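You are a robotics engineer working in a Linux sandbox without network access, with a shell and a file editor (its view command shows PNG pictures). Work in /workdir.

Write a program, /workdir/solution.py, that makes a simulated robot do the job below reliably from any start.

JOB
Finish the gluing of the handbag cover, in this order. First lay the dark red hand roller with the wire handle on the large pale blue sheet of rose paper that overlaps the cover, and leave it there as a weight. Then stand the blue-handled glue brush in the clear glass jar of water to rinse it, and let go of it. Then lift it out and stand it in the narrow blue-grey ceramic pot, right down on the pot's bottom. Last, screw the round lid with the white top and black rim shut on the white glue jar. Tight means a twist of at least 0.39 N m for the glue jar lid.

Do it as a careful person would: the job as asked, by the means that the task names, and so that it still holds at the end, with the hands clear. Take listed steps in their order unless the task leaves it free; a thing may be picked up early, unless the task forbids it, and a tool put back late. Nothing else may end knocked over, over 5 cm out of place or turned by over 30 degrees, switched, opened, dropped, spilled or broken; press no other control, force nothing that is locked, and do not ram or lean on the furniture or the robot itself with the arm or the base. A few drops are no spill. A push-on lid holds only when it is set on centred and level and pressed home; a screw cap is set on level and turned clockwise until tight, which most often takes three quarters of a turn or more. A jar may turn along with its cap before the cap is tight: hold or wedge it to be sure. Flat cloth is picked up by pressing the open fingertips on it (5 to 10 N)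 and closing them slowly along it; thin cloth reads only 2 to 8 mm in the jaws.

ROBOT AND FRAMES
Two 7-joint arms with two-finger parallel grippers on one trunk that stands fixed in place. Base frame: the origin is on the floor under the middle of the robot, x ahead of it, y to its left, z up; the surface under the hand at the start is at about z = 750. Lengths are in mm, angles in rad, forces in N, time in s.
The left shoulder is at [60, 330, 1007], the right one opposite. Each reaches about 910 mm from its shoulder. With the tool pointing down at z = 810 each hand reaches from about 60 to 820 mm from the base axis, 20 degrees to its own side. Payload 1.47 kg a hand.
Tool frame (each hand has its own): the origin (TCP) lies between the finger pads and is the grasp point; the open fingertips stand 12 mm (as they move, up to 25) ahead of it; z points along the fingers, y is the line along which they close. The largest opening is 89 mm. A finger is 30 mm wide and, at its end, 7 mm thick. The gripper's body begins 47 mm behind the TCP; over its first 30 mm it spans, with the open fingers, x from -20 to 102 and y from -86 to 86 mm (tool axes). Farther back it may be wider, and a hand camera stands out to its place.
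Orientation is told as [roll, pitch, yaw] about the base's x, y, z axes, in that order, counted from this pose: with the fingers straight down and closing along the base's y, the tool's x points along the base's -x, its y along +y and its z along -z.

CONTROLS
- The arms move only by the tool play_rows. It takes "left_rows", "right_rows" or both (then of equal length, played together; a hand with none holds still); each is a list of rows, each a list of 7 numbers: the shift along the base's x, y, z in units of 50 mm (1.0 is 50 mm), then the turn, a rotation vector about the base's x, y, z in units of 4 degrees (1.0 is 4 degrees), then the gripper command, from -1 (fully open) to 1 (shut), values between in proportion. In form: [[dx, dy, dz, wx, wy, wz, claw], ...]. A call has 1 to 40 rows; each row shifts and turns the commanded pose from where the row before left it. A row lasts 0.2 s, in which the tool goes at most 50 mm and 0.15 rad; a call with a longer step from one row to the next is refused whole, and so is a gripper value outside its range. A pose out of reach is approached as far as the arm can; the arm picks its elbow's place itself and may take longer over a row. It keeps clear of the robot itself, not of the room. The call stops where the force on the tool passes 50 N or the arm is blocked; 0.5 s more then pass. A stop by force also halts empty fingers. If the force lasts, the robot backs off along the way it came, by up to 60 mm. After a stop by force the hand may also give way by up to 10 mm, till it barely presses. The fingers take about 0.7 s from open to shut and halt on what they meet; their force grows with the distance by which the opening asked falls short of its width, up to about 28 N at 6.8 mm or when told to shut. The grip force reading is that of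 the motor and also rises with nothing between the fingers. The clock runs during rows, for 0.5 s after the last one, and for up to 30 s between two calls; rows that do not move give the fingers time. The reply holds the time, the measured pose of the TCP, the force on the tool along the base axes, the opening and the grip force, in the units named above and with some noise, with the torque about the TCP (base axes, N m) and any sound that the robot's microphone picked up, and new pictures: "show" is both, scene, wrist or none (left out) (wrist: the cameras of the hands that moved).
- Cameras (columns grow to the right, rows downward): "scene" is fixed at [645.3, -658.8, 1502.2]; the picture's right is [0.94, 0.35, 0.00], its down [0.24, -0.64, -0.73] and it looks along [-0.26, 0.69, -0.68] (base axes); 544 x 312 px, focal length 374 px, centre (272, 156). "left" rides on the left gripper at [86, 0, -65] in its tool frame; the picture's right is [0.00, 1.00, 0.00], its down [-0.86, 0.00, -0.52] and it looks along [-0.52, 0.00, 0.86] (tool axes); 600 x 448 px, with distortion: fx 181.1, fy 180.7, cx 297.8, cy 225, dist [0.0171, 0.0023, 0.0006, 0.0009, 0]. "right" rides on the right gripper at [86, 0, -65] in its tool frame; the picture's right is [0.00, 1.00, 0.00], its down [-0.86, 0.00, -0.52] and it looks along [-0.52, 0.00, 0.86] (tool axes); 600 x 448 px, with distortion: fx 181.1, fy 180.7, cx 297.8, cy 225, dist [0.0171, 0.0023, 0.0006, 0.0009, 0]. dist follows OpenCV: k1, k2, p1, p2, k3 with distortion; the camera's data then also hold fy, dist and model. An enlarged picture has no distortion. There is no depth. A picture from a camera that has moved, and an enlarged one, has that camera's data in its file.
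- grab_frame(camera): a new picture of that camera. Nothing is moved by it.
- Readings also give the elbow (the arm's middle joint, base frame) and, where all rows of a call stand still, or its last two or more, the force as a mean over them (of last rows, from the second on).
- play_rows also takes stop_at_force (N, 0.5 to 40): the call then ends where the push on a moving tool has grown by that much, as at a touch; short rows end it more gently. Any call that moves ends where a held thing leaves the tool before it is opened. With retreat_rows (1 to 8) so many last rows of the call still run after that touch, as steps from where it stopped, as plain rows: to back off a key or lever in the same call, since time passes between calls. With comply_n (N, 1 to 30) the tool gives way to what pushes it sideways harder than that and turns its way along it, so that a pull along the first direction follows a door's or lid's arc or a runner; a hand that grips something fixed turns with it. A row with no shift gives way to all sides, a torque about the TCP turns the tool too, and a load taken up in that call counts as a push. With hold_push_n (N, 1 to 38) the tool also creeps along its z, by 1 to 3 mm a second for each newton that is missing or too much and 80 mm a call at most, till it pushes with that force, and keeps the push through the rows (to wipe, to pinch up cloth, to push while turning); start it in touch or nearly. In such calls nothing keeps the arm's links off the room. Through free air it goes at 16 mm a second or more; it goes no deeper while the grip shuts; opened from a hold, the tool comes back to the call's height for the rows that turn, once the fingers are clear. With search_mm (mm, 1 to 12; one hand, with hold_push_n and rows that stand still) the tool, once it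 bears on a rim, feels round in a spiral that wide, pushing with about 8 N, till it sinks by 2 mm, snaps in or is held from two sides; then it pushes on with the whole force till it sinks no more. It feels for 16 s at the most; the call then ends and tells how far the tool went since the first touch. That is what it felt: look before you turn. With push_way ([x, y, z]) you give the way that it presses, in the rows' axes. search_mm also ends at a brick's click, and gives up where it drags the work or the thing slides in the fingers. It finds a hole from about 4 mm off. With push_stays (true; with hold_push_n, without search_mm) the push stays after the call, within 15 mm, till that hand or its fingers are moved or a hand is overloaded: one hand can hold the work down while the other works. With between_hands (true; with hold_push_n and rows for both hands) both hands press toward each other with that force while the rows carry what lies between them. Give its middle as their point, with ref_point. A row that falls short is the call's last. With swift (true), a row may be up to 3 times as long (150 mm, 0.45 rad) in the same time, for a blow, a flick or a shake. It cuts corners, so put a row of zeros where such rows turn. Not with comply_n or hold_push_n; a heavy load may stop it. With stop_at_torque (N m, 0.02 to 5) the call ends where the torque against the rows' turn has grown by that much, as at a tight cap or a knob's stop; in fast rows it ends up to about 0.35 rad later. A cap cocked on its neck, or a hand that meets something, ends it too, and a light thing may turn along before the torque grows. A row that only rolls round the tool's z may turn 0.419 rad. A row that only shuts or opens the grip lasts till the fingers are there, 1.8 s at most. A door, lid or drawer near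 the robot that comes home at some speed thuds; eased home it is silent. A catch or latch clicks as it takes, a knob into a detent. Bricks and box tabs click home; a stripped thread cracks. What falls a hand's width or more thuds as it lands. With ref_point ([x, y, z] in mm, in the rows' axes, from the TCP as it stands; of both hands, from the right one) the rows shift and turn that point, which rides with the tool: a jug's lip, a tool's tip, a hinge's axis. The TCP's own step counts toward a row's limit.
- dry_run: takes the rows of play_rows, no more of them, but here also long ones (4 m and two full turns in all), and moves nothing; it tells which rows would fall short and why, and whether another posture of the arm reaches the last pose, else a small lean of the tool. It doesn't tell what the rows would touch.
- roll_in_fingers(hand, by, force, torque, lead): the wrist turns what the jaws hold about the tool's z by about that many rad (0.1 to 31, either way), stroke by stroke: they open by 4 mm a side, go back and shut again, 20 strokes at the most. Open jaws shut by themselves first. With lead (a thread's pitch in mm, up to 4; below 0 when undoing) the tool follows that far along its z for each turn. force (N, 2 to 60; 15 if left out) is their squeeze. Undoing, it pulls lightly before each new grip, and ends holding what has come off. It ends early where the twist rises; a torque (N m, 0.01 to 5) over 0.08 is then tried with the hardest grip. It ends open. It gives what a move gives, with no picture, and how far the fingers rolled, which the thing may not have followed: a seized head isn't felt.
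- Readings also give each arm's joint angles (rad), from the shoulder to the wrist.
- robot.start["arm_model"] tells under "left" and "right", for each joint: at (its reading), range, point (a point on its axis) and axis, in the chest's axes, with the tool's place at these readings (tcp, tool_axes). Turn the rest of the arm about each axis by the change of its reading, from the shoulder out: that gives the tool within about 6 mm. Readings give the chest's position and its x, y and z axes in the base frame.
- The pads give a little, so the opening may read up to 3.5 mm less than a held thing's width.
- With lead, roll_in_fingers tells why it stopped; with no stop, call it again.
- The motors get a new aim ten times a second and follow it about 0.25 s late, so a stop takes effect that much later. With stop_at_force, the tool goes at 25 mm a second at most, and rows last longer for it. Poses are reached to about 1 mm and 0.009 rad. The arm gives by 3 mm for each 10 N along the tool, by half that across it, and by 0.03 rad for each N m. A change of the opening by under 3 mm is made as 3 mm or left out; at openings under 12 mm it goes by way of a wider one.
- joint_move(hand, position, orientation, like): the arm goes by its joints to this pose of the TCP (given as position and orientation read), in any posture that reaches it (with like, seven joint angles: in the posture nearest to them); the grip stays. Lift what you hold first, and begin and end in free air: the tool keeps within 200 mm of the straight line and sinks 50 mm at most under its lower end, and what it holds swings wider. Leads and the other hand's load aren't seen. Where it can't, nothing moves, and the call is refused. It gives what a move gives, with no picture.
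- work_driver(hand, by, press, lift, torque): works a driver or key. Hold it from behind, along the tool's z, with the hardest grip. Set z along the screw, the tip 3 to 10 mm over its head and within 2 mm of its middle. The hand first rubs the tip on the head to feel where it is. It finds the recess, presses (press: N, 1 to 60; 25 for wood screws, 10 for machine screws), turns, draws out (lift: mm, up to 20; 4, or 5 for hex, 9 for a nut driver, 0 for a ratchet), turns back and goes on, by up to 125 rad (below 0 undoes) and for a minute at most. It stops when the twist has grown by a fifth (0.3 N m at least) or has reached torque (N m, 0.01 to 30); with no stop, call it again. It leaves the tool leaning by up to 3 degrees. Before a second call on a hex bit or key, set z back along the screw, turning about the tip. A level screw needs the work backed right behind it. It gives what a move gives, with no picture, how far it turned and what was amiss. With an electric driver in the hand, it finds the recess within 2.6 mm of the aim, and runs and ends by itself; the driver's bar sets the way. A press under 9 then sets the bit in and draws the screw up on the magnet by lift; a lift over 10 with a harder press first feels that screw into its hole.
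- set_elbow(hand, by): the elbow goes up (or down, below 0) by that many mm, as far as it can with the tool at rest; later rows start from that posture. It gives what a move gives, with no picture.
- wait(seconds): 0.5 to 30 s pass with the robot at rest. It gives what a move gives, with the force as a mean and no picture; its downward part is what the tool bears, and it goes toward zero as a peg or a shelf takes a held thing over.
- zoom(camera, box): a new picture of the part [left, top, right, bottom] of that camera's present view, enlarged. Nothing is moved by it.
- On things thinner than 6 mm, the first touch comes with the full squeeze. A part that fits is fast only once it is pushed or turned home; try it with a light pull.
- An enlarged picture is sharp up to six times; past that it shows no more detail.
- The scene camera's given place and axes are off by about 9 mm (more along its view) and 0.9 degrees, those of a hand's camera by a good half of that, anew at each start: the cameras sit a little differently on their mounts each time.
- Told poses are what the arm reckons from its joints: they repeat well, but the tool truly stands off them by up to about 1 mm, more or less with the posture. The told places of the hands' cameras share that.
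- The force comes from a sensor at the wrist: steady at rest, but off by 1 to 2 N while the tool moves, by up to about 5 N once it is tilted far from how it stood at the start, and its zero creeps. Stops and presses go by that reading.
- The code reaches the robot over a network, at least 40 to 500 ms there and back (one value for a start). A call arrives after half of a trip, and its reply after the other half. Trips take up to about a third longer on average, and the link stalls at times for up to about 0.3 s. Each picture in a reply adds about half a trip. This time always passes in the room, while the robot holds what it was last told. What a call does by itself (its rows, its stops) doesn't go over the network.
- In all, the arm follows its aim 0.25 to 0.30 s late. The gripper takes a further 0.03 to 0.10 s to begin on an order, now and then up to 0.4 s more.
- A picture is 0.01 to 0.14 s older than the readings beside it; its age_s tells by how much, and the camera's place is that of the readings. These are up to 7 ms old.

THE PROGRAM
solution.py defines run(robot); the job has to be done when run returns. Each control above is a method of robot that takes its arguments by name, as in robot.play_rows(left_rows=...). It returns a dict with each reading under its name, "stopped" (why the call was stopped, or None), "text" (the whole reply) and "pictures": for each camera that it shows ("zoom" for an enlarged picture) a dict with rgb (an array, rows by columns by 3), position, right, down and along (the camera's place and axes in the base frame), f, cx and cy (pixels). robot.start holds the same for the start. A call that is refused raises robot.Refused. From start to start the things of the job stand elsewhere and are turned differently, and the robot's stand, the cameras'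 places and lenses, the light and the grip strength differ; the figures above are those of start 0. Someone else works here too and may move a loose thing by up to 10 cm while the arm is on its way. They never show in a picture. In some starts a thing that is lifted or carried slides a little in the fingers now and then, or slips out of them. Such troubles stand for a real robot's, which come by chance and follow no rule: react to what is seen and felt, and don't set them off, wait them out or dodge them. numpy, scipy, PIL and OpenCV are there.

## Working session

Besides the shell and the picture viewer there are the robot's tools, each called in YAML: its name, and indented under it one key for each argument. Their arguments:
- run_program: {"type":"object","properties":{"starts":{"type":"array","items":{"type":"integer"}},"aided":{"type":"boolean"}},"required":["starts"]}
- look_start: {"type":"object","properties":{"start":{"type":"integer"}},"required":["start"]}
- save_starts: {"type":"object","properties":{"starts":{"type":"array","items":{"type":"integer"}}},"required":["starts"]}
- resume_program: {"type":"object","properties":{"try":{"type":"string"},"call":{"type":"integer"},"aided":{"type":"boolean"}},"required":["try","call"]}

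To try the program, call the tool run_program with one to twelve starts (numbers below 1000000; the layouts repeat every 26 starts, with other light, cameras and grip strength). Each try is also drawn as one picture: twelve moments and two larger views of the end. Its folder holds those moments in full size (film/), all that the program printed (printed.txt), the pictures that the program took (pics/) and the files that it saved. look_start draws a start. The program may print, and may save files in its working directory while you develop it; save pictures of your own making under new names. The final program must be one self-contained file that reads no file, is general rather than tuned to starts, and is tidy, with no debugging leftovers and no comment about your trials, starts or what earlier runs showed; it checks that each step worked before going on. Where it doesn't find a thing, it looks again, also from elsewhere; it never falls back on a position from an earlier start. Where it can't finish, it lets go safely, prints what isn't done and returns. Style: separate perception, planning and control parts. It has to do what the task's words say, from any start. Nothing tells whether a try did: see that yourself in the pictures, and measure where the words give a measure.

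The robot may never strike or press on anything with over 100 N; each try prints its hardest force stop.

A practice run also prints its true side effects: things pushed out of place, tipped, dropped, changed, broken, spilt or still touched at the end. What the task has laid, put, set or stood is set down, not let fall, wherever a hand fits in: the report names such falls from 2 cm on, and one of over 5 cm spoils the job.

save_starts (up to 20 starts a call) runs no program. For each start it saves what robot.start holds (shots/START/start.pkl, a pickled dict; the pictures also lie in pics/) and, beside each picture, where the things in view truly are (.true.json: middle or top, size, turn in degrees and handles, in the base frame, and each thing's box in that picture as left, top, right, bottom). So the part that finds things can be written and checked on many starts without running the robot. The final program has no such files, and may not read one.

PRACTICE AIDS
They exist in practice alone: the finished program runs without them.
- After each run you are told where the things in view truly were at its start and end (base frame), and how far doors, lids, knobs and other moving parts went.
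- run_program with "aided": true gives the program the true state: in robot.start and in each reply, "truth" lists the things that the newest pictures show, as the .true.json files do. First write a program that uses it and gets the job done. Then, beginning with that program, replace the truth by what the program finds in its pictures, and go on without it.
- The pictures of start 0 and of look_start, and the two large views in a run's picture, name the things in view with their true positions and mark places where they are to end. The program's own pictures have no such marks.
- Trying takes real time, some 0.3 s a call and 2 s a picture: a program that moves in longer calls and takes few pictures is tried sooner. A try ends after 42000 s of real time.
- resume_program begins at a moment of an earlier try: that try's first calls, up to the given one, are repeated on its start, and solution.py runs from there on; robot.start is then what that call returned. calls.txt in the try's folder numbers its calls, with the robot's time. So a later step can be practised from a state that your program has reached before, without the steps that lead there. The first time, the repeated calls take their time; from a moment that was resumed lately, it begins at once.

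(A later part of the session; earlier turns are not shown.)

```bash
cd /workdir; ls; ls src dev; wc -l src/*; cat src/00_head* src/10_geometry*
```

```text
dev
pics
runs
shots
solution.py
src
start0
tab.py
v
dev:
base.py
c1.py
data.py
e1.py
e2.py
e3.py
e4.py
e5.py
hh.py
lib.py
mont.py
mounts.pkl
scenes.pkl
show.sh
t_cal.py
t_cal2.py
t_cal3.py
t_col.py
t_kin.py
t_o.py
t_plan.py
t_prof.py
t_scene.py
truth.pkl
viz.py

src:
00_head.py
10_geometry.py
20_views.py
22_shapes.py
24_fitting.py
26_scene.py
30_kinematics.py
32_routes.py
34_plans.py
40_control.py
   27 src/00_head.py
  209 src/10_geometry.py
  108 src/20_views.py
  153 src/22_shapes.py
  148 src/24_fitting.py
  148 src/26_scene.py
   99 src/30_kinematics.py
  149 src/32_routes.py
  244 src/34_plans.py
   92 src/40_control.py
 1377 total
"""Finish the gluing of the handbag cover.

The roller is laid on the rose paper, the brush is rinsed in the glass and stood
in the pot, and the lid is screwed onto the glue jar while the other hand holds it.

Parts: shapes and geometry, perception, planning, control, and the job itself.
Lengths are in mm, angles in rad, forces in N, torques in N m; poses are 4 x 4
matrices in the base frame.
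"""
import itertools
import math
from collections import namedtuple
from functools import cache, cached_property

import cv2
import numpy as np
from scipy import ndimage
from scipy.spatial.distance import cdist
from scipy.spatial.transform import Rotation

deg = math.radians


class Setback(Exception):
    """A step did not go as planned; it can be tried again after a new look."""


# =============================================================================
# Shapes and geometry
# =============================================================================

TABLE = 750.0
WORK_AREA = (120.0, -540.0), (900.0, 540.0)
UP = np.array([0.0, 0.0, 1.0])
SIDES = {"left": 1.0, "right": -1.0}
FINGERS_DOWN = np.diag([-1.0, 1.0, -1.0])
OPEN = 89.0
CAMERA_PLACE = np.array([86.0, 0.0, -65.0])  # in the tool frame

# Each thing has a frame of its own. That of a vessel, of the lid and of the paper lies in the middle
# of its underside. The roller's lies on the table under its middle, with x pointing away from the
# handle. The brush's lies where its handle is gripped, with z pointing to the bristles.
Vessel = namedtuple("Vessel", "radius height mouth")
VESSELS = {"glass": Vessel(35.0, 95.0, 32.5), "pot": Vessel(26.0, 85.0, 22.0), "jar": Vessel(33.0, 74.0, 25.0)}
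VESSEL_FLOOR = 5.0
LID_RADIUS, LID_TOP_RADIUS, LID_HEIGHT = 31.0, 27.8, 12.5
PAPER_SIZE = np.array([210.0, 148.0])
ROLLER_RADIUS, ROLLER_HANDLE = 11.0, 106.0
BRUSH_END, BRUSH_FERRULE, BRUSH_BRISTLES, BRUSH_TIP = -32.0, 95.0, 119.0, 143.0  # along its z
BRUSH_PROFILE = [-32.0, 18.0, 68.0, 95.0], [3.0, 5.3, 7.0, 5.5]  # the handle's radius along z

# The room that the things take, as cylinders: one end, the other end, the radius.
CYLINDERS = {
    **{name: [((0, 0, 0), (0, 0, vessel.height), vessel.radius)] for name, vessel in VESSELS.items()},
    "lid": [((0, 0, 0), (0, 0, LID_HEIGHT), LID_RADIUS)],
    "roller": [((0, -46, 11), (0, 46, 11), 11.0), ((-16, -42, 8), (-16, 42, 8), 6.0),
               ((-18, 0, 9), (-ROLLER_HANDLE, 0, 9), 9.0)],
    "brush": [((0, 0, BRUSH_END), (0, 0, BRUSH_FERRULE), 6.0), ((0, 0, BRUSH_FERRULE), (0, 0, BRUSH_TIP), 10.0)],
    "paper": [],
}


def unit(v):
    v = np.asarray(v, float)
    return v / np.maximum(np.linalg.norm(v, axis=-1, keepdims=True), 1e-12)


def distance(a, b):
    return float(np.linalg.norm(np.asarray(a) - b))


def wrap(angle):
    return (angle + math.pi) % (2 * math.pi) - math.pi


def heading(azimuth):
    """Level unit vector(s) at the given azimuth(s)."""
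    return np.stack([np.cos(azimuth), np.sin(azimuth), np.zeros_like(azimuth)], -1)


def azimuth_of(v):
    return math.atan2(v[1], v[0])


def raised(xy, height=0.0):
    """The point(s) that high over the table."""
    xy = np.asarray(xy, float)[..., :2]
    return np.concatenate([xy, np.full(xy.shape[:-1] + (1,), TABLE + height)], -1)


def turn(vector):
    return Rotation.from_rotvec(np.asarray(vector, float)).as_matrix()


def turn_vector(matrix):
    return Rotation.from_matrix(matrix).as_rotvec()


def turn_between(a, b):
    """Rotation vector of the shortest turn from direction a to direction b."""
    axis = np.cross(a, b)
    sine = np.linalg.norm(axis)
    return axis * (math.atan2(sine, np.dot(a, b)) / max(sine, 1e-9))


def make_pose(rotation, point, local=(0.0, 0.0, 0.0)):
    """The pose(s) with this rotation whose point `local` lies at `point`."""
    origin = np.asarray(point, float) - rotation @ np.asarray(local, float)
    pose = np.zeros(origin.shape[:-1] + (4, 4))
    pose[..., :3, :3], pose[..., :3, 3], pose[..., 3, 3] = rotation, origin, 1.0
    return pose


def nudged(pose, twist):
    """The pose(s) after a shift and a turn about its own origin, six numbers in the base's axes."""
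    return make_pose(turn(twist[..., 3:]) @ pose[:3, :3], pose[:3, 3] + twist[..., :3])


def shifted(pose, by):
    return make_pose(pose[:3, :3], pose[:3, 3] + by)


def turned(pose, vector, point):
    """The pose after a turn about an axis through `point`."""
    return make_pose(turn(vector), point, point) @ pose


def to_base(pose, points):
    """Points of a frame in the base frame; for many poses, a set of points for each."""
    origin = pose[:3, 3] if pose.ndim == 2 else pose[:, None, :3, 3]
    return np.asarray(points, float) @ np.swapaxes(pose[..., :3, :3], -1, -2) + origin


def to_local(pose, points):
    return (np.asarray(points, float) - pose[:3, 3]) @ pose[:3, :3]


def leaning(azimuth, lean, camera_below=True):
    """Tool axes with the fingers `lean` off straight down, toward `azimuth`, closing level."""
    roll = 0.0 if camera_below else math.pi
    return turn(UP * azimuth) @ turn([0.0, -lean, 0.0]) @ turn(UP * roll) @ FINGERS_DOWN


def interpolate(start, goal, step, step_turn):
    """Poses on the straight way from start (left out) to goal."""
    shift = goal[:3, 3] - start[:3, 3]
    vector = turn_vector(goal[:3, :3] @ start[:3, :3].T)
    count = max(1, math.ceil(max(np.linalg.norm(shift) / step, np.linalg.norm(vector) / step_turn)))
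    return [make_pose(turn(vector * k) @ start[:3, :3], start[:3, 3] + shift * k)
            for k in np.arange(1, count + 1) / count]


def densify(path, step, step_turn):
    """The path with poses put in between, its first pose left out."""
    return [pose for a, b in zip(path, path[1:]) for pose in interpolate(a, b, step, step_turn)]


def fingertip(gap):
    """How far the fingertips stand ahead of the TCP; the fingers swing on 55 mm links."""
    return math.sqrt(55.0 ** 2 - (gap / 2 - 8.9) ** 2) - 30.0


def hand_boxes(gap):
    """The hand as boxes in the tool frame: array of (low corner, high corner)."""
    y, z = gap / 2, fingertip(gap)
    finger = [
        [(-15.5, y, z - 42), (15.5, y + 7, z)],
        [(-11, y + 7, z - 42), (11, y + 14, z - 10)],
        [(-15, y + 2, z - 58), (15, y + 27, z - 42)],
        [(-15, y - 8, z - 72), (15, y + 40, z - 58)],
        [(-8, 30, -90), (8, y + 51, z - 68)],
    ]
    mirrored = [[(a[0], -b[1], a[2]), (b[0], -a[1], b[2])] for a, b in finger]
    body = [
        [(-31, -52, -80), (31, 52, -47)],
        [(-37, -52, -150), (37, 52, -80)],
        [(-40, -53, -250), (40, 53, -150)],
        [(-58, -16, -122), (-30, 16, -82)],
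        [(30, -6, -128), (80, 6, -88)],
        [(73, -14, -101), (109, 14, -67)],
    ]
    return np.array(finger + mirrored + body, float)


def box_corners(boxes):
    """The eight corners of each box."""
    choice = np.array(list(itertools.product((0, 1), repeat=3)))
    return boxes[:, choice, np.arange(3)]


def along_z(distances):
    return np.multiply.outer(distances, UP)


def circle(count):
    return heading(np.arange(count) * 2 * math.pi / count)


def outside(excess):
    """Signed distance from a body, given by how far a point lies beyond it in each of its directions."""
    return np.linalg.norm(np.maximum(excess, 0.0), axis=-1) + np.minimum(excess.max(-1), 0.0)


def thing_distance(name, pose, points):
    """How far the points are from the thing."""
    nearest = np.full(points.shape[:-1], np.inf)
    for start, end, radius in CYLINDERS[name]:
        start, end = to_base(pose, [start, end])
        offset = points - (start + end) / 2
        along = offset @ unit(end - start)
        across = np.sqrt(np.maximum(np.einsum("...i,...i", offset, offset) - along ** 2, 0.0))
        nearest = np.minimum(nearest, outside(np.stack([across - radius, np.abs(along) - distance(start, end) / 2], -1)))
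    return nearest


@cache
def thing_points(name):
    """Points all over the thing, in its frame."""
    parts = []
    for start, end, radius in CYLINDERS[name]:
        ring = radius * circle(4 + int(radius / 2)) @ turn(turn_between(UP, np.subtract(end, start))).T
        parts.append((np.linspace(start, end, 2 + int(distance(start, end) / 14))[:, None] + ring).reshape(-1, 3))
    return np.vstack(parts)


@cache
def hand_points(gap):
    """Points all over the hand, in the tool frame."""
    parts = []
    for low, high in hand_boxes(gap):
        spacing = 13.0 if high[2] > -100 else 24.0
        grid = np.array(list(itertools.product(*(np.linspace(a, b, 2 + int((b - a) / spacing)) for a, b in zip(low, high)))))
        parts.append(grid[((grid == low) | (grid == high)).any(1)])
    return np.vstack(parts)
```

```bash
cd /workdir; cat src/30_kinematics* src/32_routes*
```

```text
# =============================================================================
# Planning
# =============================================================================

class Chain:
    """Kinematics of one arm, from the model that the robot tells."""

    RELAXED = np.array([0.6, 0.0, -0.4, 2.0, 0.0, 1.2, 0.0])

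    def __init__(self, start, side):
        model = start["arm_model"][side]
        chest = make_pose(np.array(start["chest axes"]).T, start["chest position"])
        self.zero = np.array(model["at"])
        self.low, self.high = np.array(model["range"]).T
        self.points = to_base(chest, model["point"])
        self.axes = unit(np.array(model["axis"]) @ chest[:3, :3].T)
        self.tool = chest @ make_pose(turn(turn_vector(np.array(model["tool_axes"]).T)), model["tcp"])
        self.shoulder = self.points[0]
        self._cross = np.cross(np.eye(3)[None], self.axes[:, None])

    def forward(self, joints):
        """For rows of joint angles: the tool's poses, and the joints' points and axes."""
        angle = (np.atleast_2d(joints) - self.zero)[..., None, None]
        spin = np.eye(3) + np.sin(angle) * self._cross + (1 - np.cos(angle)) * (self._cross @ self._cross)
        links = np.zeros(spin.shape[:2] + (4, 4))
        links[..., :3, :3] = spin
        links[..., :3, 3] = self.points - np.einsum("njab,jb->nja", spin, self.points)
        links[..., 3, 3] = 1.0
        for j in range(1, 7):
            links[:, j] = links[:, j - 1] @ links[:, j]
        points = np.einsum("njab,jb->nja", links[..., :3, :3], self.points) + links[..., :3, 3]
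        axes = np.einsum("njab,jb->nja", links[..., :3, :3], self.axes)
        return links[:, -1] @ self.tool, points, axes

    def solve(self, pose, seeds, rounds):
        """Damped least squares from each seed: the joint angles, and which of them got there."""
        joints = np.array(np.atleast_2d(seeds), float)
        for left in range(rounds, -1, -1):
            tool, points, axes = self.forward(joints)
            error = np.hstack([(pose[:3, 3] - tool[:, :3, 3]) / 300.0,
                               turn_vector(pose[:3, :3] @ tool[:, :3, :3].transpose(0, 2, 1))])
            miss = np.linalg.norm(error, axis=1)
            if left == 0 or miss.max() < 1e-3:
                return joints, miss < 4e-3
            jacobian = np.concatenate([np.cross(axes, tool[:, None, :3, 3] - points) / 300.0, axes], 2)
            normal = jacobian.transpose(0, 2, 1) @ jacobian + 1e-3 * np.eye(6)
            step = (jacobian @ np.linalg.solve(normal, error[..., None]))[..., 0]
            joints += step / np.maximum(1.0, np.abs(step).max(1, keepdims=True) / 0.4)

    def margin(self, joints):
        """How far the posture is from the nearest joint stop."""
        return np.minimum(joints - self.low, self.high - joints).min(-1)

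    def strain(self, joints):
        """Grows as a posture gets odd, stretched, or near a joint stop or the wrist's dead point."""
        q = np.atleast_2d(joints)
        odd = ((q - self.RELAXED) ** 2) @ np.array([0.08, 0.1, 0.12, 0.0, 0.1, 0.05, 0.0])
        return (odd + 4 * np.maximum(0, 0.35 - self.margin(q)) + 3 * np.maximum(0, 0.9 - q[:, 3])
                + 2 * np.maximum(0, 0.3 - np.abs(q[:, 5])))

    def postures(self, pose):
        """Different elbow-up postures that reach the pose, the most relaxed first."""
        seeds = np.array([[0.0, 0.0, swing, 2.0, roll, bend, 0.0] for swing in (0.3, -0.4, -1.1)
                          for roll, bend in ((0.0, 1.2), (1.3, 1.0), (-1.3, 1.0), (0.0, -0.6))])
        wrist = to_base(pose, [0.0, 0.0, -247.0]) - self.shoulder
        seeds[:, 0] = self.axes[0, 2] * azimuth_of(wrist) - seeds[:, 2]
        tool, _, axes = self.forward(seeds)
        seeds[:, 6] = np.einsum("na,na->n", turn_vector(pose[:3, :3] @ tool[:, :3, :3].transpose(0, 2, 1)), axes[:, 6])
        joints, reached = self.solve(pose, seeds, 25)
        joints[:, ::2] = wrap(joints[:, ::2])
        elbow = self.forward(joints)[1][:, 3]
        joints = joints[reached & (self.margin(joints) > 0.08) & (elbow[:, 2] > self.shoulder[2] + 60)]
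        distinct = []
        for q in joints[np.argsort(self.strain(joints))] if len(joints) else []:
            if all(np.abs(q - other).max() > 0.35 for other in distinct):
                distinct.append(q)
        return distinct

    def track(self, joints, poses):
        """The postures along a dense path, or None where the arm cannot follow it smoothly."""
        result = []
        for pose in poses:
            (following,), (reached,) = self.solve(pose, joints, 8)
            if not reached or self.margin(following) < 0.05 or np.abs(following - joints).max() > 0.7:
                return None
            joints = following
            result.append(joints)
        return np.array(result)

    def balls(self, joints):
        """The arm from its foot to the wrist as a string of balls: centres and radii."""
        (tool,), (points,), _ = self.forward(joints)
        foot = self.shoulder - UP * 260
        flange = to_base(tool, [0.0, 0.0, -247.0])
        knots = [foot, self.shoulder, points[3], points[5], flange, tool[:3, 3] - 170 * tool[:3, 2]]
        links = zip(knots, knots[1:], (5, 6, 8, 3, 3), (62.0, 68.0, 62.0, 52.0, 45.0))
        return np.vstack([np.c_[np.linspace(a, b, count), np.full(count, radius)] for a, b, count, radius in links])


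# An arm at one moment; a thing in its hand, with its pose in the tool frame; and a way through some
# poses, with the joint angles at its start, the arm at its end, and what speaks against it.
Stance = namedtuple("Stance", "chain pose joints gap")
Load = namedtuple("Load", "name pose")
Route = namedtuple("Route", "path joints end cost")

TRAVEL_HEIGHT = TABLE + 320.0  # the empty hand goes by its joints only up here


class Room:
    """What an arm has to keep clear of: the table, what is on it but the `spared` things, the other arm."""

    def __init__(self, scene, other, spared=()):
        self.scene, self.other = scene, other
        self.things = {name: pose for name, pose in scene.poses.items() if name not in spared}
        self.other_balls = other.chain.balls(other.joints)
        self.other_boxes = hand_boxes(other.gap)

    def clearance(self, points, radii=0.0):
        """The least distance between the balls (or points) and the obstacles, the table left aside."""
        points = points.reshape(-1, 3)
        radii = np.resize(radii, len(points))
        low = points[:, 2] - radii < TABLE + 230.0
        gaps = [self.scene.clutter_distance(points[low]) - radii[low]]
        for name, pose in self.things.items():
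            near = low & (np.abs(points[:, :2] - pose[:2, 3]).max(1) - radii < (90.0 if name in VESSELS else 190.0))
            gaps.append(thing_distance(name, pose, points[near]) - radii[near])
        local = to_local(self.other.pose, points)
        near = np.linalg.norm(local + 90.0 * UP, axis=1) - radii < 200.0
        excess = np.abs(local[near, None] - self.other_boxes.mean(1)) - np.ptp(self.other_boxes, axis=1) / 2
        gaps.append(outside(excess).min(1) - radii[near])
        some = slice(None, None, 1 if radii.any() else 5)
        gaps.append((cdist(points[some], self.other_balls[:, :3]) - self.other_balls[:, 3]).min(1) - radii[some])
        return np.concatenate(gaps).min()

    def hand_clearance(self, poses, gap):
        """The same for the hand in these poses; only its fingers may come down to the table."""
        local = hand_points(round(gap))
        points = to_base(poses, local)
        return min(self.clearance(points), 2.0 * (points[:, local[:, 2] < -30.0, 2].min() - TABLE - 3.0))

    def load_clearance(self, poses, load):
        return self.clearance(to_base(poses @ load.pose, thing_points(load.name)))


def crowding(clearance, least=2.0):
    """The cost of coming this near to something."""
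    return math.inf if clearance < least else 2.5 * max(0.0, 1.0 - clearance / 30.0) ** 2


def sampled(path):
    return np.array([path[0], *densify(path, 25.0, 0.16)])


def follow(room, stance, path, cost=0.0):
    """The route of the arm from its stance along the path; None if it cannot go that way."""
    if cost == math.inf:
        return None
    chain = stance.chain
    postures = chain.track(stance.joints, densify([stance.pose, *path], 45.0, 0.25))
    if postures is None:
        return None
    balls = np.vstack([chain.balls(joints)[5:] for joints in postures[::-2]])
    cost += crowding(room.clearance(balls[:, :3], balls[:, 3]) / 2) + chain.strain(postures).max()
    return Route(path, stance.joints, stance._replace(pose=path[-1], joints=postures[-1]), cost) if cost < math.inf else None


def overhead(chain, pose):
    """A pose at travel height from which the hand can come down to this one."""
    wrist = to_base(pose, -247.0 * UP)
    out = (wrist - chain.shoulder) * [1.0, 1.0, 0.0]
    inward = unit(out) * (np.clip(np.linalg.norm(out), 230.0, 500.0) - np.linalg.norm(out))
    return shifted(pose, inward + UP * max(0.0, TRAVEL_HEIGHT - pose[2, 3]))


def ways_down(room, chain, path, gap):
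    """The routes from overhead along the path, one for each posture that can take it."""
    path = [overhead(chain, path[0]), *path]
    cost = crowding(room.hand_clearance(path[-1][None], gap))
    postures = chain.postures(path[-1]) if cost < math.inf else []
    cost = crowding(room.hand_clearance(sampled(path), gap)) if postures else math.inf
    routes = []
    for joints in postures[:3]:
        end = Stance(chain, path[-1], joints, gap)
        back = follow(room, end, path[-2::-1], cost)
        if back:
            routes.append(Route(path, back.end.joints, end, max(back.cost, cost + chain.strain(joints)[0])))
    return routes


def way_out(room, stance, back):
    """The path on which the empty hand leaves for travel height, at first along `back`."""
    routes = []
    for length, rise in itertools.product((110.0, 60.0, 25.0), (0.0, 70.0)):
        path = [shifted(stance.pose, length * back), shifted(stance.pose, length * back + rise * UP)]
        path.append(overhead(stance.chain, path[-1]))
        routes.append(follow(room, stance, path, crowding(room.hand_clearance(sampled(path), stance.gap), -30.0)
                             + (110.0 - length) / 150.0))
    routes = [route for route in routes if route]
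    return min(routes, key=lambda route: route.cost).path if routes else [shifted(stance.pose, 110.0 * back)]


def swings(start, goal):
    """Ways to turn from one pose to another, tilting evenly while swinging about the upright either way round."""
    change = Rotation.from_matrix(goal[:3, :3] @ start[:3, :3].T).as_quat()
    yaw = wrap(2 * math.atan2(change[2], change[3]))
    tilt = turn_vector(turn(-yaw * UP) @ goal[:3, :3] @ start[:3, :3].T)
    shares = np.linspace(0.0, 1.0, 7)[:, None]
    places = start[:3, 3] + shares * (goal[:3, 3] - start[:3, 3])
    for swing in [yaw] + [yaw - math.copysign(2 * math.pi, yaw)] * int(abs(yaw) > deg(100)):
        yield abs(swing), list(make_pose(turn(shares * swing * UP) @ turn(shares * tilt) @ start[:3, :3], places))


def way_across(room, stance, load, arrival, lifts=(25.0, 55.0, 95.0, 140.0, 200.0)):
    """The route that carries the load, as low as is safe, to the first pose of `arrival`, and goes on along that."""
    start, goal = stance.pose, arrival[0]
    arriving = room.hand_clearance(sampled(arrival), stance.gap)
    best = None
    for lift in lifts if crowding(arriving) < math.inf else ():
        up = shifted(start, lift * UP)
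        over = shifted(goal, max(0.0, up[2, 3] - goal[2, 3]) * UP)
        for swing, across in swings(up, over):
            poses = sampled([*across, goal])
            lowest = to_base(poses @ load.pose, thing_points(load.name))[..., 2].min() - TABLE
            clearance = min(room.load_clearance(poses, load), room.hand_clearance(poses, stance.gap), 8.0 * lowest)
            cost = 2.0 * crowding(clearance, 6.0) + crowding(arriving) + lift / 250.0 + 0.1 * swing
            if best is None or cost < best.cost:
                route = follow(room, stance, [*across, *arrival], cost)
                best = route if route and (best is None or route.cost < best.cost) else best
        if clearance > 25.0:
            break
    return best


def cheapest(options, routes_of, patience=6):
    """The (option, route) of least cost. Options begin with a cost of their own, and are tried in that order."""
    best, least, found = None, math.inf, 0
    for option in sorted(options, key=lambda option: option[0]):
        if option[0] >= least or found >= patience:
            break
        routes = [route for route in routes_of(option) if route]
        found += bool(routes)
        for route in routes:
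            if option[0] + route.cost < least:
                least = option[0] + route.cost
                best = option, route._replace(cost=least)
    return best
```

```bash
cd /workdir; cat src/34_plans* src/40_control*
```

```text
# A way to take a thing: the pose of the tool, the direction in which it backs off, the opening before.
Grip = namedtuple("Grip", "cost side pose back opening")
# A place for a held thing: its pose there, and the shifts from there through which it arrives.
Goal = namedtuple("Goal", "cost pose arrival")

WIDTHS = {"roller": 11.5, "brush": 8.8, "lid": 61.0, "jar": 64.5}  # what the jaws read when they hold it
FAR, NEAR = 120.0, 55.0  # from where the hand looks at a thing that it is about to take
CLEAR_OF_TABLE = 1.2
HOLDER_LEAN, TURNER_LEAN, STROKE = deg(65), deg(22), deg(25)
LID_SEATED = 67.0  # how high the lid's underside is when it rests on the start of the thread


def over_table(rotation, gap, point, across):
    """The pose in which the fingertips just clear the table, with `point` between the pads at x = `across`."""
    lowest = -15.0 * abs(rotation[2, 0]) + fingertip(gap) * rotation[2, 2]
    ahead = (point[2] - TABLE - CLEAR_OF_TABLE + lowest - rotation[2, 0] * across) / rotation[2, 2]
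    return make_pose(rotation, point, (across, 0.0, ahead))


def tool_azimuth(pose):
    """Where a tool that closes level, with its camera below, leans toward."""
    return azimuth_of(np.cross(pose[:3, 1], UP))


def awkwardness(chain, pose):
    """A guess, without kinematics, at how hard the pose is to reach."""
    wrist = to_base(pose, -247.0 * UP) - chain.shoulder
    out = np.linalg.norm(wrist[:2])
    facing = unit(wrist * [1.0, 1.0, 0.0]) @ pose[:3, 2]
    return (max(0.0, np.linalg.norm(wrist) - 560.0) / 150.0 + max(0.0, 260.0 - out) / 150.0
            + 0.8 * max(0.0, 0.3 - facing))


def held_pose(name, thing, tool):
    """Where the thing will be in the tool frame once the pads have centred it, and lined it up."""
    pose = np.linalg.inv(tool) @ thing
    if name == "brush":
        pose[:3, :3] = turn([0.0, math.atan2(pose[0, 2], pose[2, 2]), 0.0])
    pose[1, 3] = 0.0
    return pose


def holder_pose(foot, azimuth):
    """The hand takes the jar's body from the side, with its camera on top."""
    return make_pose(leaning(azimuth, HOLDER_LEAN, camera_below=False), raised(foot, 29.0), (0.0, 0.0, 12.0))


def turner_pose(foot, azimuth, height=0.0):
    """The hand holds a lid that is `height` over the table, leaning clear of the hand that holds the jar."""
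    grip = over_table(leaning(azimuth, TURNER_LEAN), WIDTHS["lid"], raised(foot, 8.0), 7.0)
    return shifted(grip, height * UP)


def lid_arrival(azimuth):
    """The lid comes in from the turning hand's side, under the other hand's camera."""
    return [55.0 * UP - 60.0 * heading(azimuth), 20.0 * UP - 15.0 * heading(azimuth), 17.0 * UP]


class Planner:
    """Chooses hands, grips and routes for the scene as it is known; `stances()` tells where the arms are."""

    def __init__(self, scene, stances):
        self.scene, self.stances = scene, stances

    def room(self, side, *spared):
        return Room(self.scene, self.stances()[other_side(side)], spared)

    def chain(self, side):
        return self.stances()[side].chain

    def take(self, name, grips, sequel=None):
        """The best grip and the route to it. `sequel(side, stance, load)` is the route that has to follow."""
        rooms = {side: self.room(side, name) for side in SIDES}

        def routes_of(grip):
            path = [shifted(grip.pose, length * grip.back) for length in (FAR, 0.0)]
            load = Load(name, held_pose(name, self.scene[name], grip.pose))
            for route in ways_down(rooms[grip.side], self.chain(grip.side), path, grip.opening):
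                then = sequel(grip.side, route.end._replace(gap=WIDTHS[name]), load) if sequel else route._replace(cost=0.0)
                yield then and route._replace(cost=route.cost + then.cost)

        ranked = [grip._replace(cost=grip.cost + awkwardness(self.chain(grip.side), grip.pose)) for grip in grips]
        return self._required(cheapest(ranked, routes_of), f"to take the {name}")

    def bring(self, side, stance, load, goals, patience=6):
        """The best goal and the route to it, or None."""
        room = self.room(side, load.name)
        release = np.linalg.inv(load.pose)

        def routes_of(goal):
            arrival = [shifted(goal.pose @ release, shift) for shift in (*goal.arrival, 0.0)]
            return [way_across(room, stance, load, arrival)] if stance.chain.postures(arrival[-1]) else []

        ranked = [goal._replace(cost=goal.cost + awkwardness(stance.chain, goal.pose @ release)) for goal in goals]
        return cheapest(ranked, routes_of, patience)

    def deliver(self, side, load, goals):
        return self._required(self.bring(side, self.stances()[side], load, goals), f"to carry the {load.name}")

    def then_to(self, goals):
        """A sequel for `take`: the thing has to get to one of the goals."""
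        return lambda side, stance, load: (self.bring(side, stance, load, goals, patience=2) or (None, None))[1]

    @staticmethod
    def _required(choice, purpose):
        if choice is None:
            raise Setback(f"there is no free way {purpose}")
        return choice

    # The roller

    def roller_grips(self):
        """From above, on the two wires of the handle, close behind the roller."""
        point = to_base(self.scene["roller"], (-39.0, 0.0, 6.5))
        azimuth = azimuth_of(self.scene["roller"][:3, 0])
        return [Grip(0.6 * abs(lean) + 0.3 * (flip == 0.0), side,
                     over_table(leaning(azimuth + flip, lean), WIDTHS["roller"], point, 18.0 * lean), UP, 34.0)
                for side in SIDES for flip in (0.0, math.pi) for lean in (0.0, deg(20), -deg(20))]

    def roller_goals(self):
        """On the middle of the paper, and along it, with as little turning as may be."""
        now, along = (azimuth_of(self.scene[name][:3, 0]) for name in ("roller", "paper"))
        return [Goal(0.3 * abs(wrap(along + angle - now)) + 0.5 * abs(math.sin(angle)),
                     make_pose(turn(UP * (along + angle)), self.scene.place("paper") + UP, (-35.0, 0.0, 0.0)), [60.0 * UP])
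                for angle in np.arange(0.0, 2 * math.pi, deg(30))]

    # The brush

    def brush_grips(self):
        """Near the handle's end, slanting toward the bristles, which the camera then has in view."""
        brush = self.scene["brush"]
        if self.scene.vessel_of_brush():
            poses = [(slant, brush @ make_pose(turn(UP * roll) @ turn([0.0, -slant, 0.0]), np.zeros(3), (0.0, 0.0, 12.0)))
                     for slant in (deg(45), deg(30), deg(60)) for roll in np.arange(0.0, 2 * math.pi, deg(20))]
            return [Grip(0.8 * abs(slant - deg(45)) + 0.6 * abs(pose[2, 1]), side, pose, -pose[:3, 2], 44.0)
                    for slant, pose in poses if pose[2, 2] < -0.2 for side in SIDES]
        azimuth = azimuth_of(brush[:3, 2])
        return [Grip(0.6 * (deg(45) - lean), side, over_table(leaning(azimuth, lean, camera_below=False), WIDTHS["brush"],
                                                              brush[:3, 3], -11.0 * lean), UP, 32.0)
                for lean in (deg(45), deg(30), deg(15), 0.0) for side in SIDES]

    def brush_goals(self, vessel):
        """On the vessel's bottom, leaning away from the hand, as it will when let go; in the pot, not toward the jar."""
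        foot = self.scene.place(vessel)
        lean, aside = (deg(17), 9.0) if vessel == "glass" else (deg(6), 4.0)
        to_jar = self.scene.poses.get("jar", np.eye(4))[:3, 3] - foot
        in_the_way = 0.4 * (vessel == "pot" and np.linalg.norm(to_jar) < 180.0)
        return [Goal(in_the_way * (1.0 + unit(to_jar) @ heading(azimuth)),
                     make_pose(leaning(azimuth, -lean), foot + VESSEL_FLOOR * UP - aside * heading(azimuth), BRUSH_TIP * UP),
                     [(VESSELS[vessel].height + 25.0) * UP])
                for azimuth in np.arange(0.0, 2 * math.pi, deg(20))]

    def brush_upright(self, tool, load):
        """The pose of the tool that has the brush upright in the middle of its vessel, just off the bottom."""
        brush = tool @ load.pose
        rotation = turn(turn_between(brush[:3, 2], -UP)) @ brush[:3, :3]
        tip = self.scene.place(self.scene.vessel_of_brush()) + (VESSEL_FLOOR + 12.0) * UP
        return make_pose(rotation, tip, BRUSH_TIP * UP) @ np.linalg.inv(load.pose)

    def brush_out_then_to(self, goals):
        """A sequel for `take`: the brush is drawn out of its vessel, and then has to get to one of the goals."""
        def sequel(side, stance, load):
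            upright = self.brush_upright(stance.pose, load)
            path = [upright, shifted(upright, VESSELS[self.scene.vessel_of_brush()].height * UP)]
            room = self.room(side, "brush")
            out = follow(room, stance, path, crowding(room.hand_clearance(sampled(path), stance.gap)))
            then = out and self.then_to(goals)(side, out.end, load)
            return then and then._replace(cost=then.cost + 0.5 * out.cost)
        return sequel

    # The jar and its lid

    def jar_grips(self, side):
        return [Grip(0.0, side, holder_pose(self.scene.place("jar"), azimuth), UP, OPEN)
                for azimuth in np.arange(0.0, 2 * math.pi, deg(15))]

    def lid_grips(self, side):
        return [Grip(0.0, side, turner_pose(self.scene.place("lid"), azimuth), UP, 78.0)
                for azimuth in np.arange(0.0, 2 * math.pi, deg(12))]

    def turning_room(self, holder):
        return Room(self.scene, holder, ("jar", "lid"))

    def turnings(self, side, holder, foot):
        """The routes on which this hand comes in opposite the holding hand and makes a stroke on the lid."""
        azimuth = tool_azimuth(holder.pose)
        stroke = [turner_pose(foot, azimuth + angle, LID_SEATED) for angle in np.linspace(STROKE, -STROKE, 5)]
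        path = [shifted(stroke[0], shift) for shift in lid_arrival(azimuth)] + stroke
        return ways_down(self.turning_room(holder), self.chain(side), path, 72.0)

    def workplaces(self):
        """Choices of the holding hand and its pose for the screwing, where the jar stands or else nearby."""
        home = self.scene.place("jar")
        spots = [home] + [home + length * way for length in (45.0, 90.0, 140.0, 200.0) for way in circle(10)]
        spots = [spot for spot in spots if spot is home or self.scene.has_room_for_jar(spot)]
        options = []
        for side, spot, azimuth in itertools.product(SIDES, spots, np.arange(0.0, 2 * math.pi, deg(15))):
            turner, pose = self.chain(other_side(side)), holder_pose(spot, azimuth)
            lid_reach = distance(self.scene.place("lid")[:2], turner.shoulder[:2])
            cost = (distance(spot, home) / 200.0 + 0.8 * (spot is not home) + max(0.0, lid_reach - 700.0) / 30.0
                    + awkwardness(self.chain(side), pose) + awkwardness(turner, turner_pose(spot, azimuth + math.pi, LID_SEATED))
                    + 0.7 * (1.0 + SIDES[side] * math.sin(azimuth)))
            options.append((cost, side, pose, spot))
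        return options

    def workplace(self):
        """The holding hand, and the jar's place and that hand's pose while the lid is screwed on."""
        rooms = {side: self.room(side, "jar") for side in SIDES}

        def routes_of(option):
            _, side, pose, spot = option
            for holding in ways_down(rooms[side], self.chain(side), [shifted(pose, FAR * UP), pose], OPEN)[:1]:
                for turning in self.turnings(other_side(side), holding.end._replace(gap=WIDTHS["jar"]), spot):
                    yield holding._replace(cost=holding.cost + turning.cost)

        (_, side, pose, spot), _ = self._required(cheapest(self.workplaces(), routes_of, 25), "for both hands to the jar")
        return side, pose, spot

    def lid_goals(self, holder):
        """On the jar's neck, where the first stroke begins."""
        azimuth = tool_azimuth(holder.pose)
        pose = make_pose(turn(UP * (azimuth + STROKE)), self.scene.place("jar") + LID_SEATED * UP)
        return [Goal(0.0, pose, lid_arrival(azimuth))]


def other_side(side):
    return "left" if side == "right" else "right"


def parking_pose(side):
    """High up beside the table, with the camera facing it."""
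    return make_pose(leaning(-SIDES[side] * deg(55), deg(20)), [270.0, SIDES[side] * 520.0, TABLE + 370.0])


def survey_poses(side):
    """Three looks at the hand's half of the table, from sides far enough apart to calibrate its camera."""
    poses = []
    for azimuth, lean, back in ((0.0, 0.0, 170.0), (115.0, -18.0, 90.0), (225.0, 8.0, 200.0)):
        azimuth = SIDES[side] * deg(azimuth)
        eye = raised([470.0, SIDES[side] * 170.0], 380.0) - back * heading(azimuth)
        poses.append(make_pose(leaning(azimuth, deg(lean)), eye, CAMERA_PLACE))
    return poses


# =============================================================================
# Control
# =============================================================================

class Link:
    """The robot, and the newest readings that it gave."""

    def __init__(self, robot):
        self.robot = robot
        self.readings = robot.start

    def call(self, name, **arguments):
        plain = {key: np.asarray(value).tolist() for key, value in arguments.items()}
        reply = getattr(self.robot, name)(**plain)
        if name not in ("dry_run", "grab_frame", "zoom"):
            self.readings = reply
        return reply


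class Hand:
    """One arm with its gripper and its camera."""

    BRISK, STEADY, SLOW, CREEP = (40.0, 0.14), (24.0, 0.10), (8.0, 0.05), (2.5, 0.02)  # per row

    def __init__(self, link, side):
        self.link, self.side = link, side
        self.chain = Chain(link.robot.start, side)
        self.opening = min(self.gap + 0.3, OPEN)

    def _reading(self, name):
        return np.array(self.link.readings[f"{self.side}_{name}"])

    @property
    def pose(self):
        rotation = Rotation.from_euler("xyz", self._reading("orientation")).as_matrix() @ FINGERS_DOWN
        return make_pose(rotation, self._reading("position"))

    @property
    def joints(self):
        return self._reading("joint angles")

    @property
    def gap(self):
        return float(self._reading("finger_gap"))

    @property
    def force(self):
        return self._reading("contact_force")

    def twist_about(self, point):
        """The torque on the tool about the upright through `point`."""
        lever = (self.pose[:3, 3] - point) / 1000.0
        return float((self._reading("wrist_torque") + np.cross(lever, self.force))[2])

    def _row(self, shift=(0.0, 0.0, 0.0), vector=(0.0, 0.0, 0.0)):
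        return [*np.divide(shift, 50.0), *np.divide(vector, deg(4)), 1.0 - 2.0 * self.opening / OPEN]

    def _rows(self, poses):
        return [self._row(b[:3, 3] - a[:3, 3], turn_vector(b[:3, :3] @ a[:3, :3].T))
                for a, b in zip([self.pose, *poses], poses)]

    def _play(self, rows, **options):
        """Play the rows; the reason why they were stopped, or None."""
        for first in range(0, len(rows), 40):
            reply = self.link.call("play_rows", **{f"{self.side}_rows": rows[first:first + 40]}, **options)
            if reply["stopped"]:
                return reply["stopped"]
        return None

    def follow(self, path, pace=BRISK, **options):
        return self._play(self._rows(densify([self.pose, *path], *pace)), **options)

    def jump(self, pose, joints):
        """Go to the pose by the joints, into the given posture; whether the robot agreed and got there."""
        angles = Rotation.from_matrix(pose[:3, :3] @ FINGERS_DOWN).as_euler("xyz")
        try:
            self.link.call("joint_move", hand=self.side, position=pose[:3, 3], orientation=angles, like=joints)
        except self.link.robot.Refused:
            return False
        return distance(self.pose[:3, 3], pose[:3, 3]) < 10.0

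    def set_opening(self, opening):
        self.opening = opening
        self._play([self._row()] * 3)

    def picture(self):
        return self.link.call("grab_frame", camera=self.side)["pictures"][self.side]

    def enlargement(self, box):
        return self.link.call("zoom", camera=self.side, box=np.round(box).astype(int))["pictures"]["zoom"]
```

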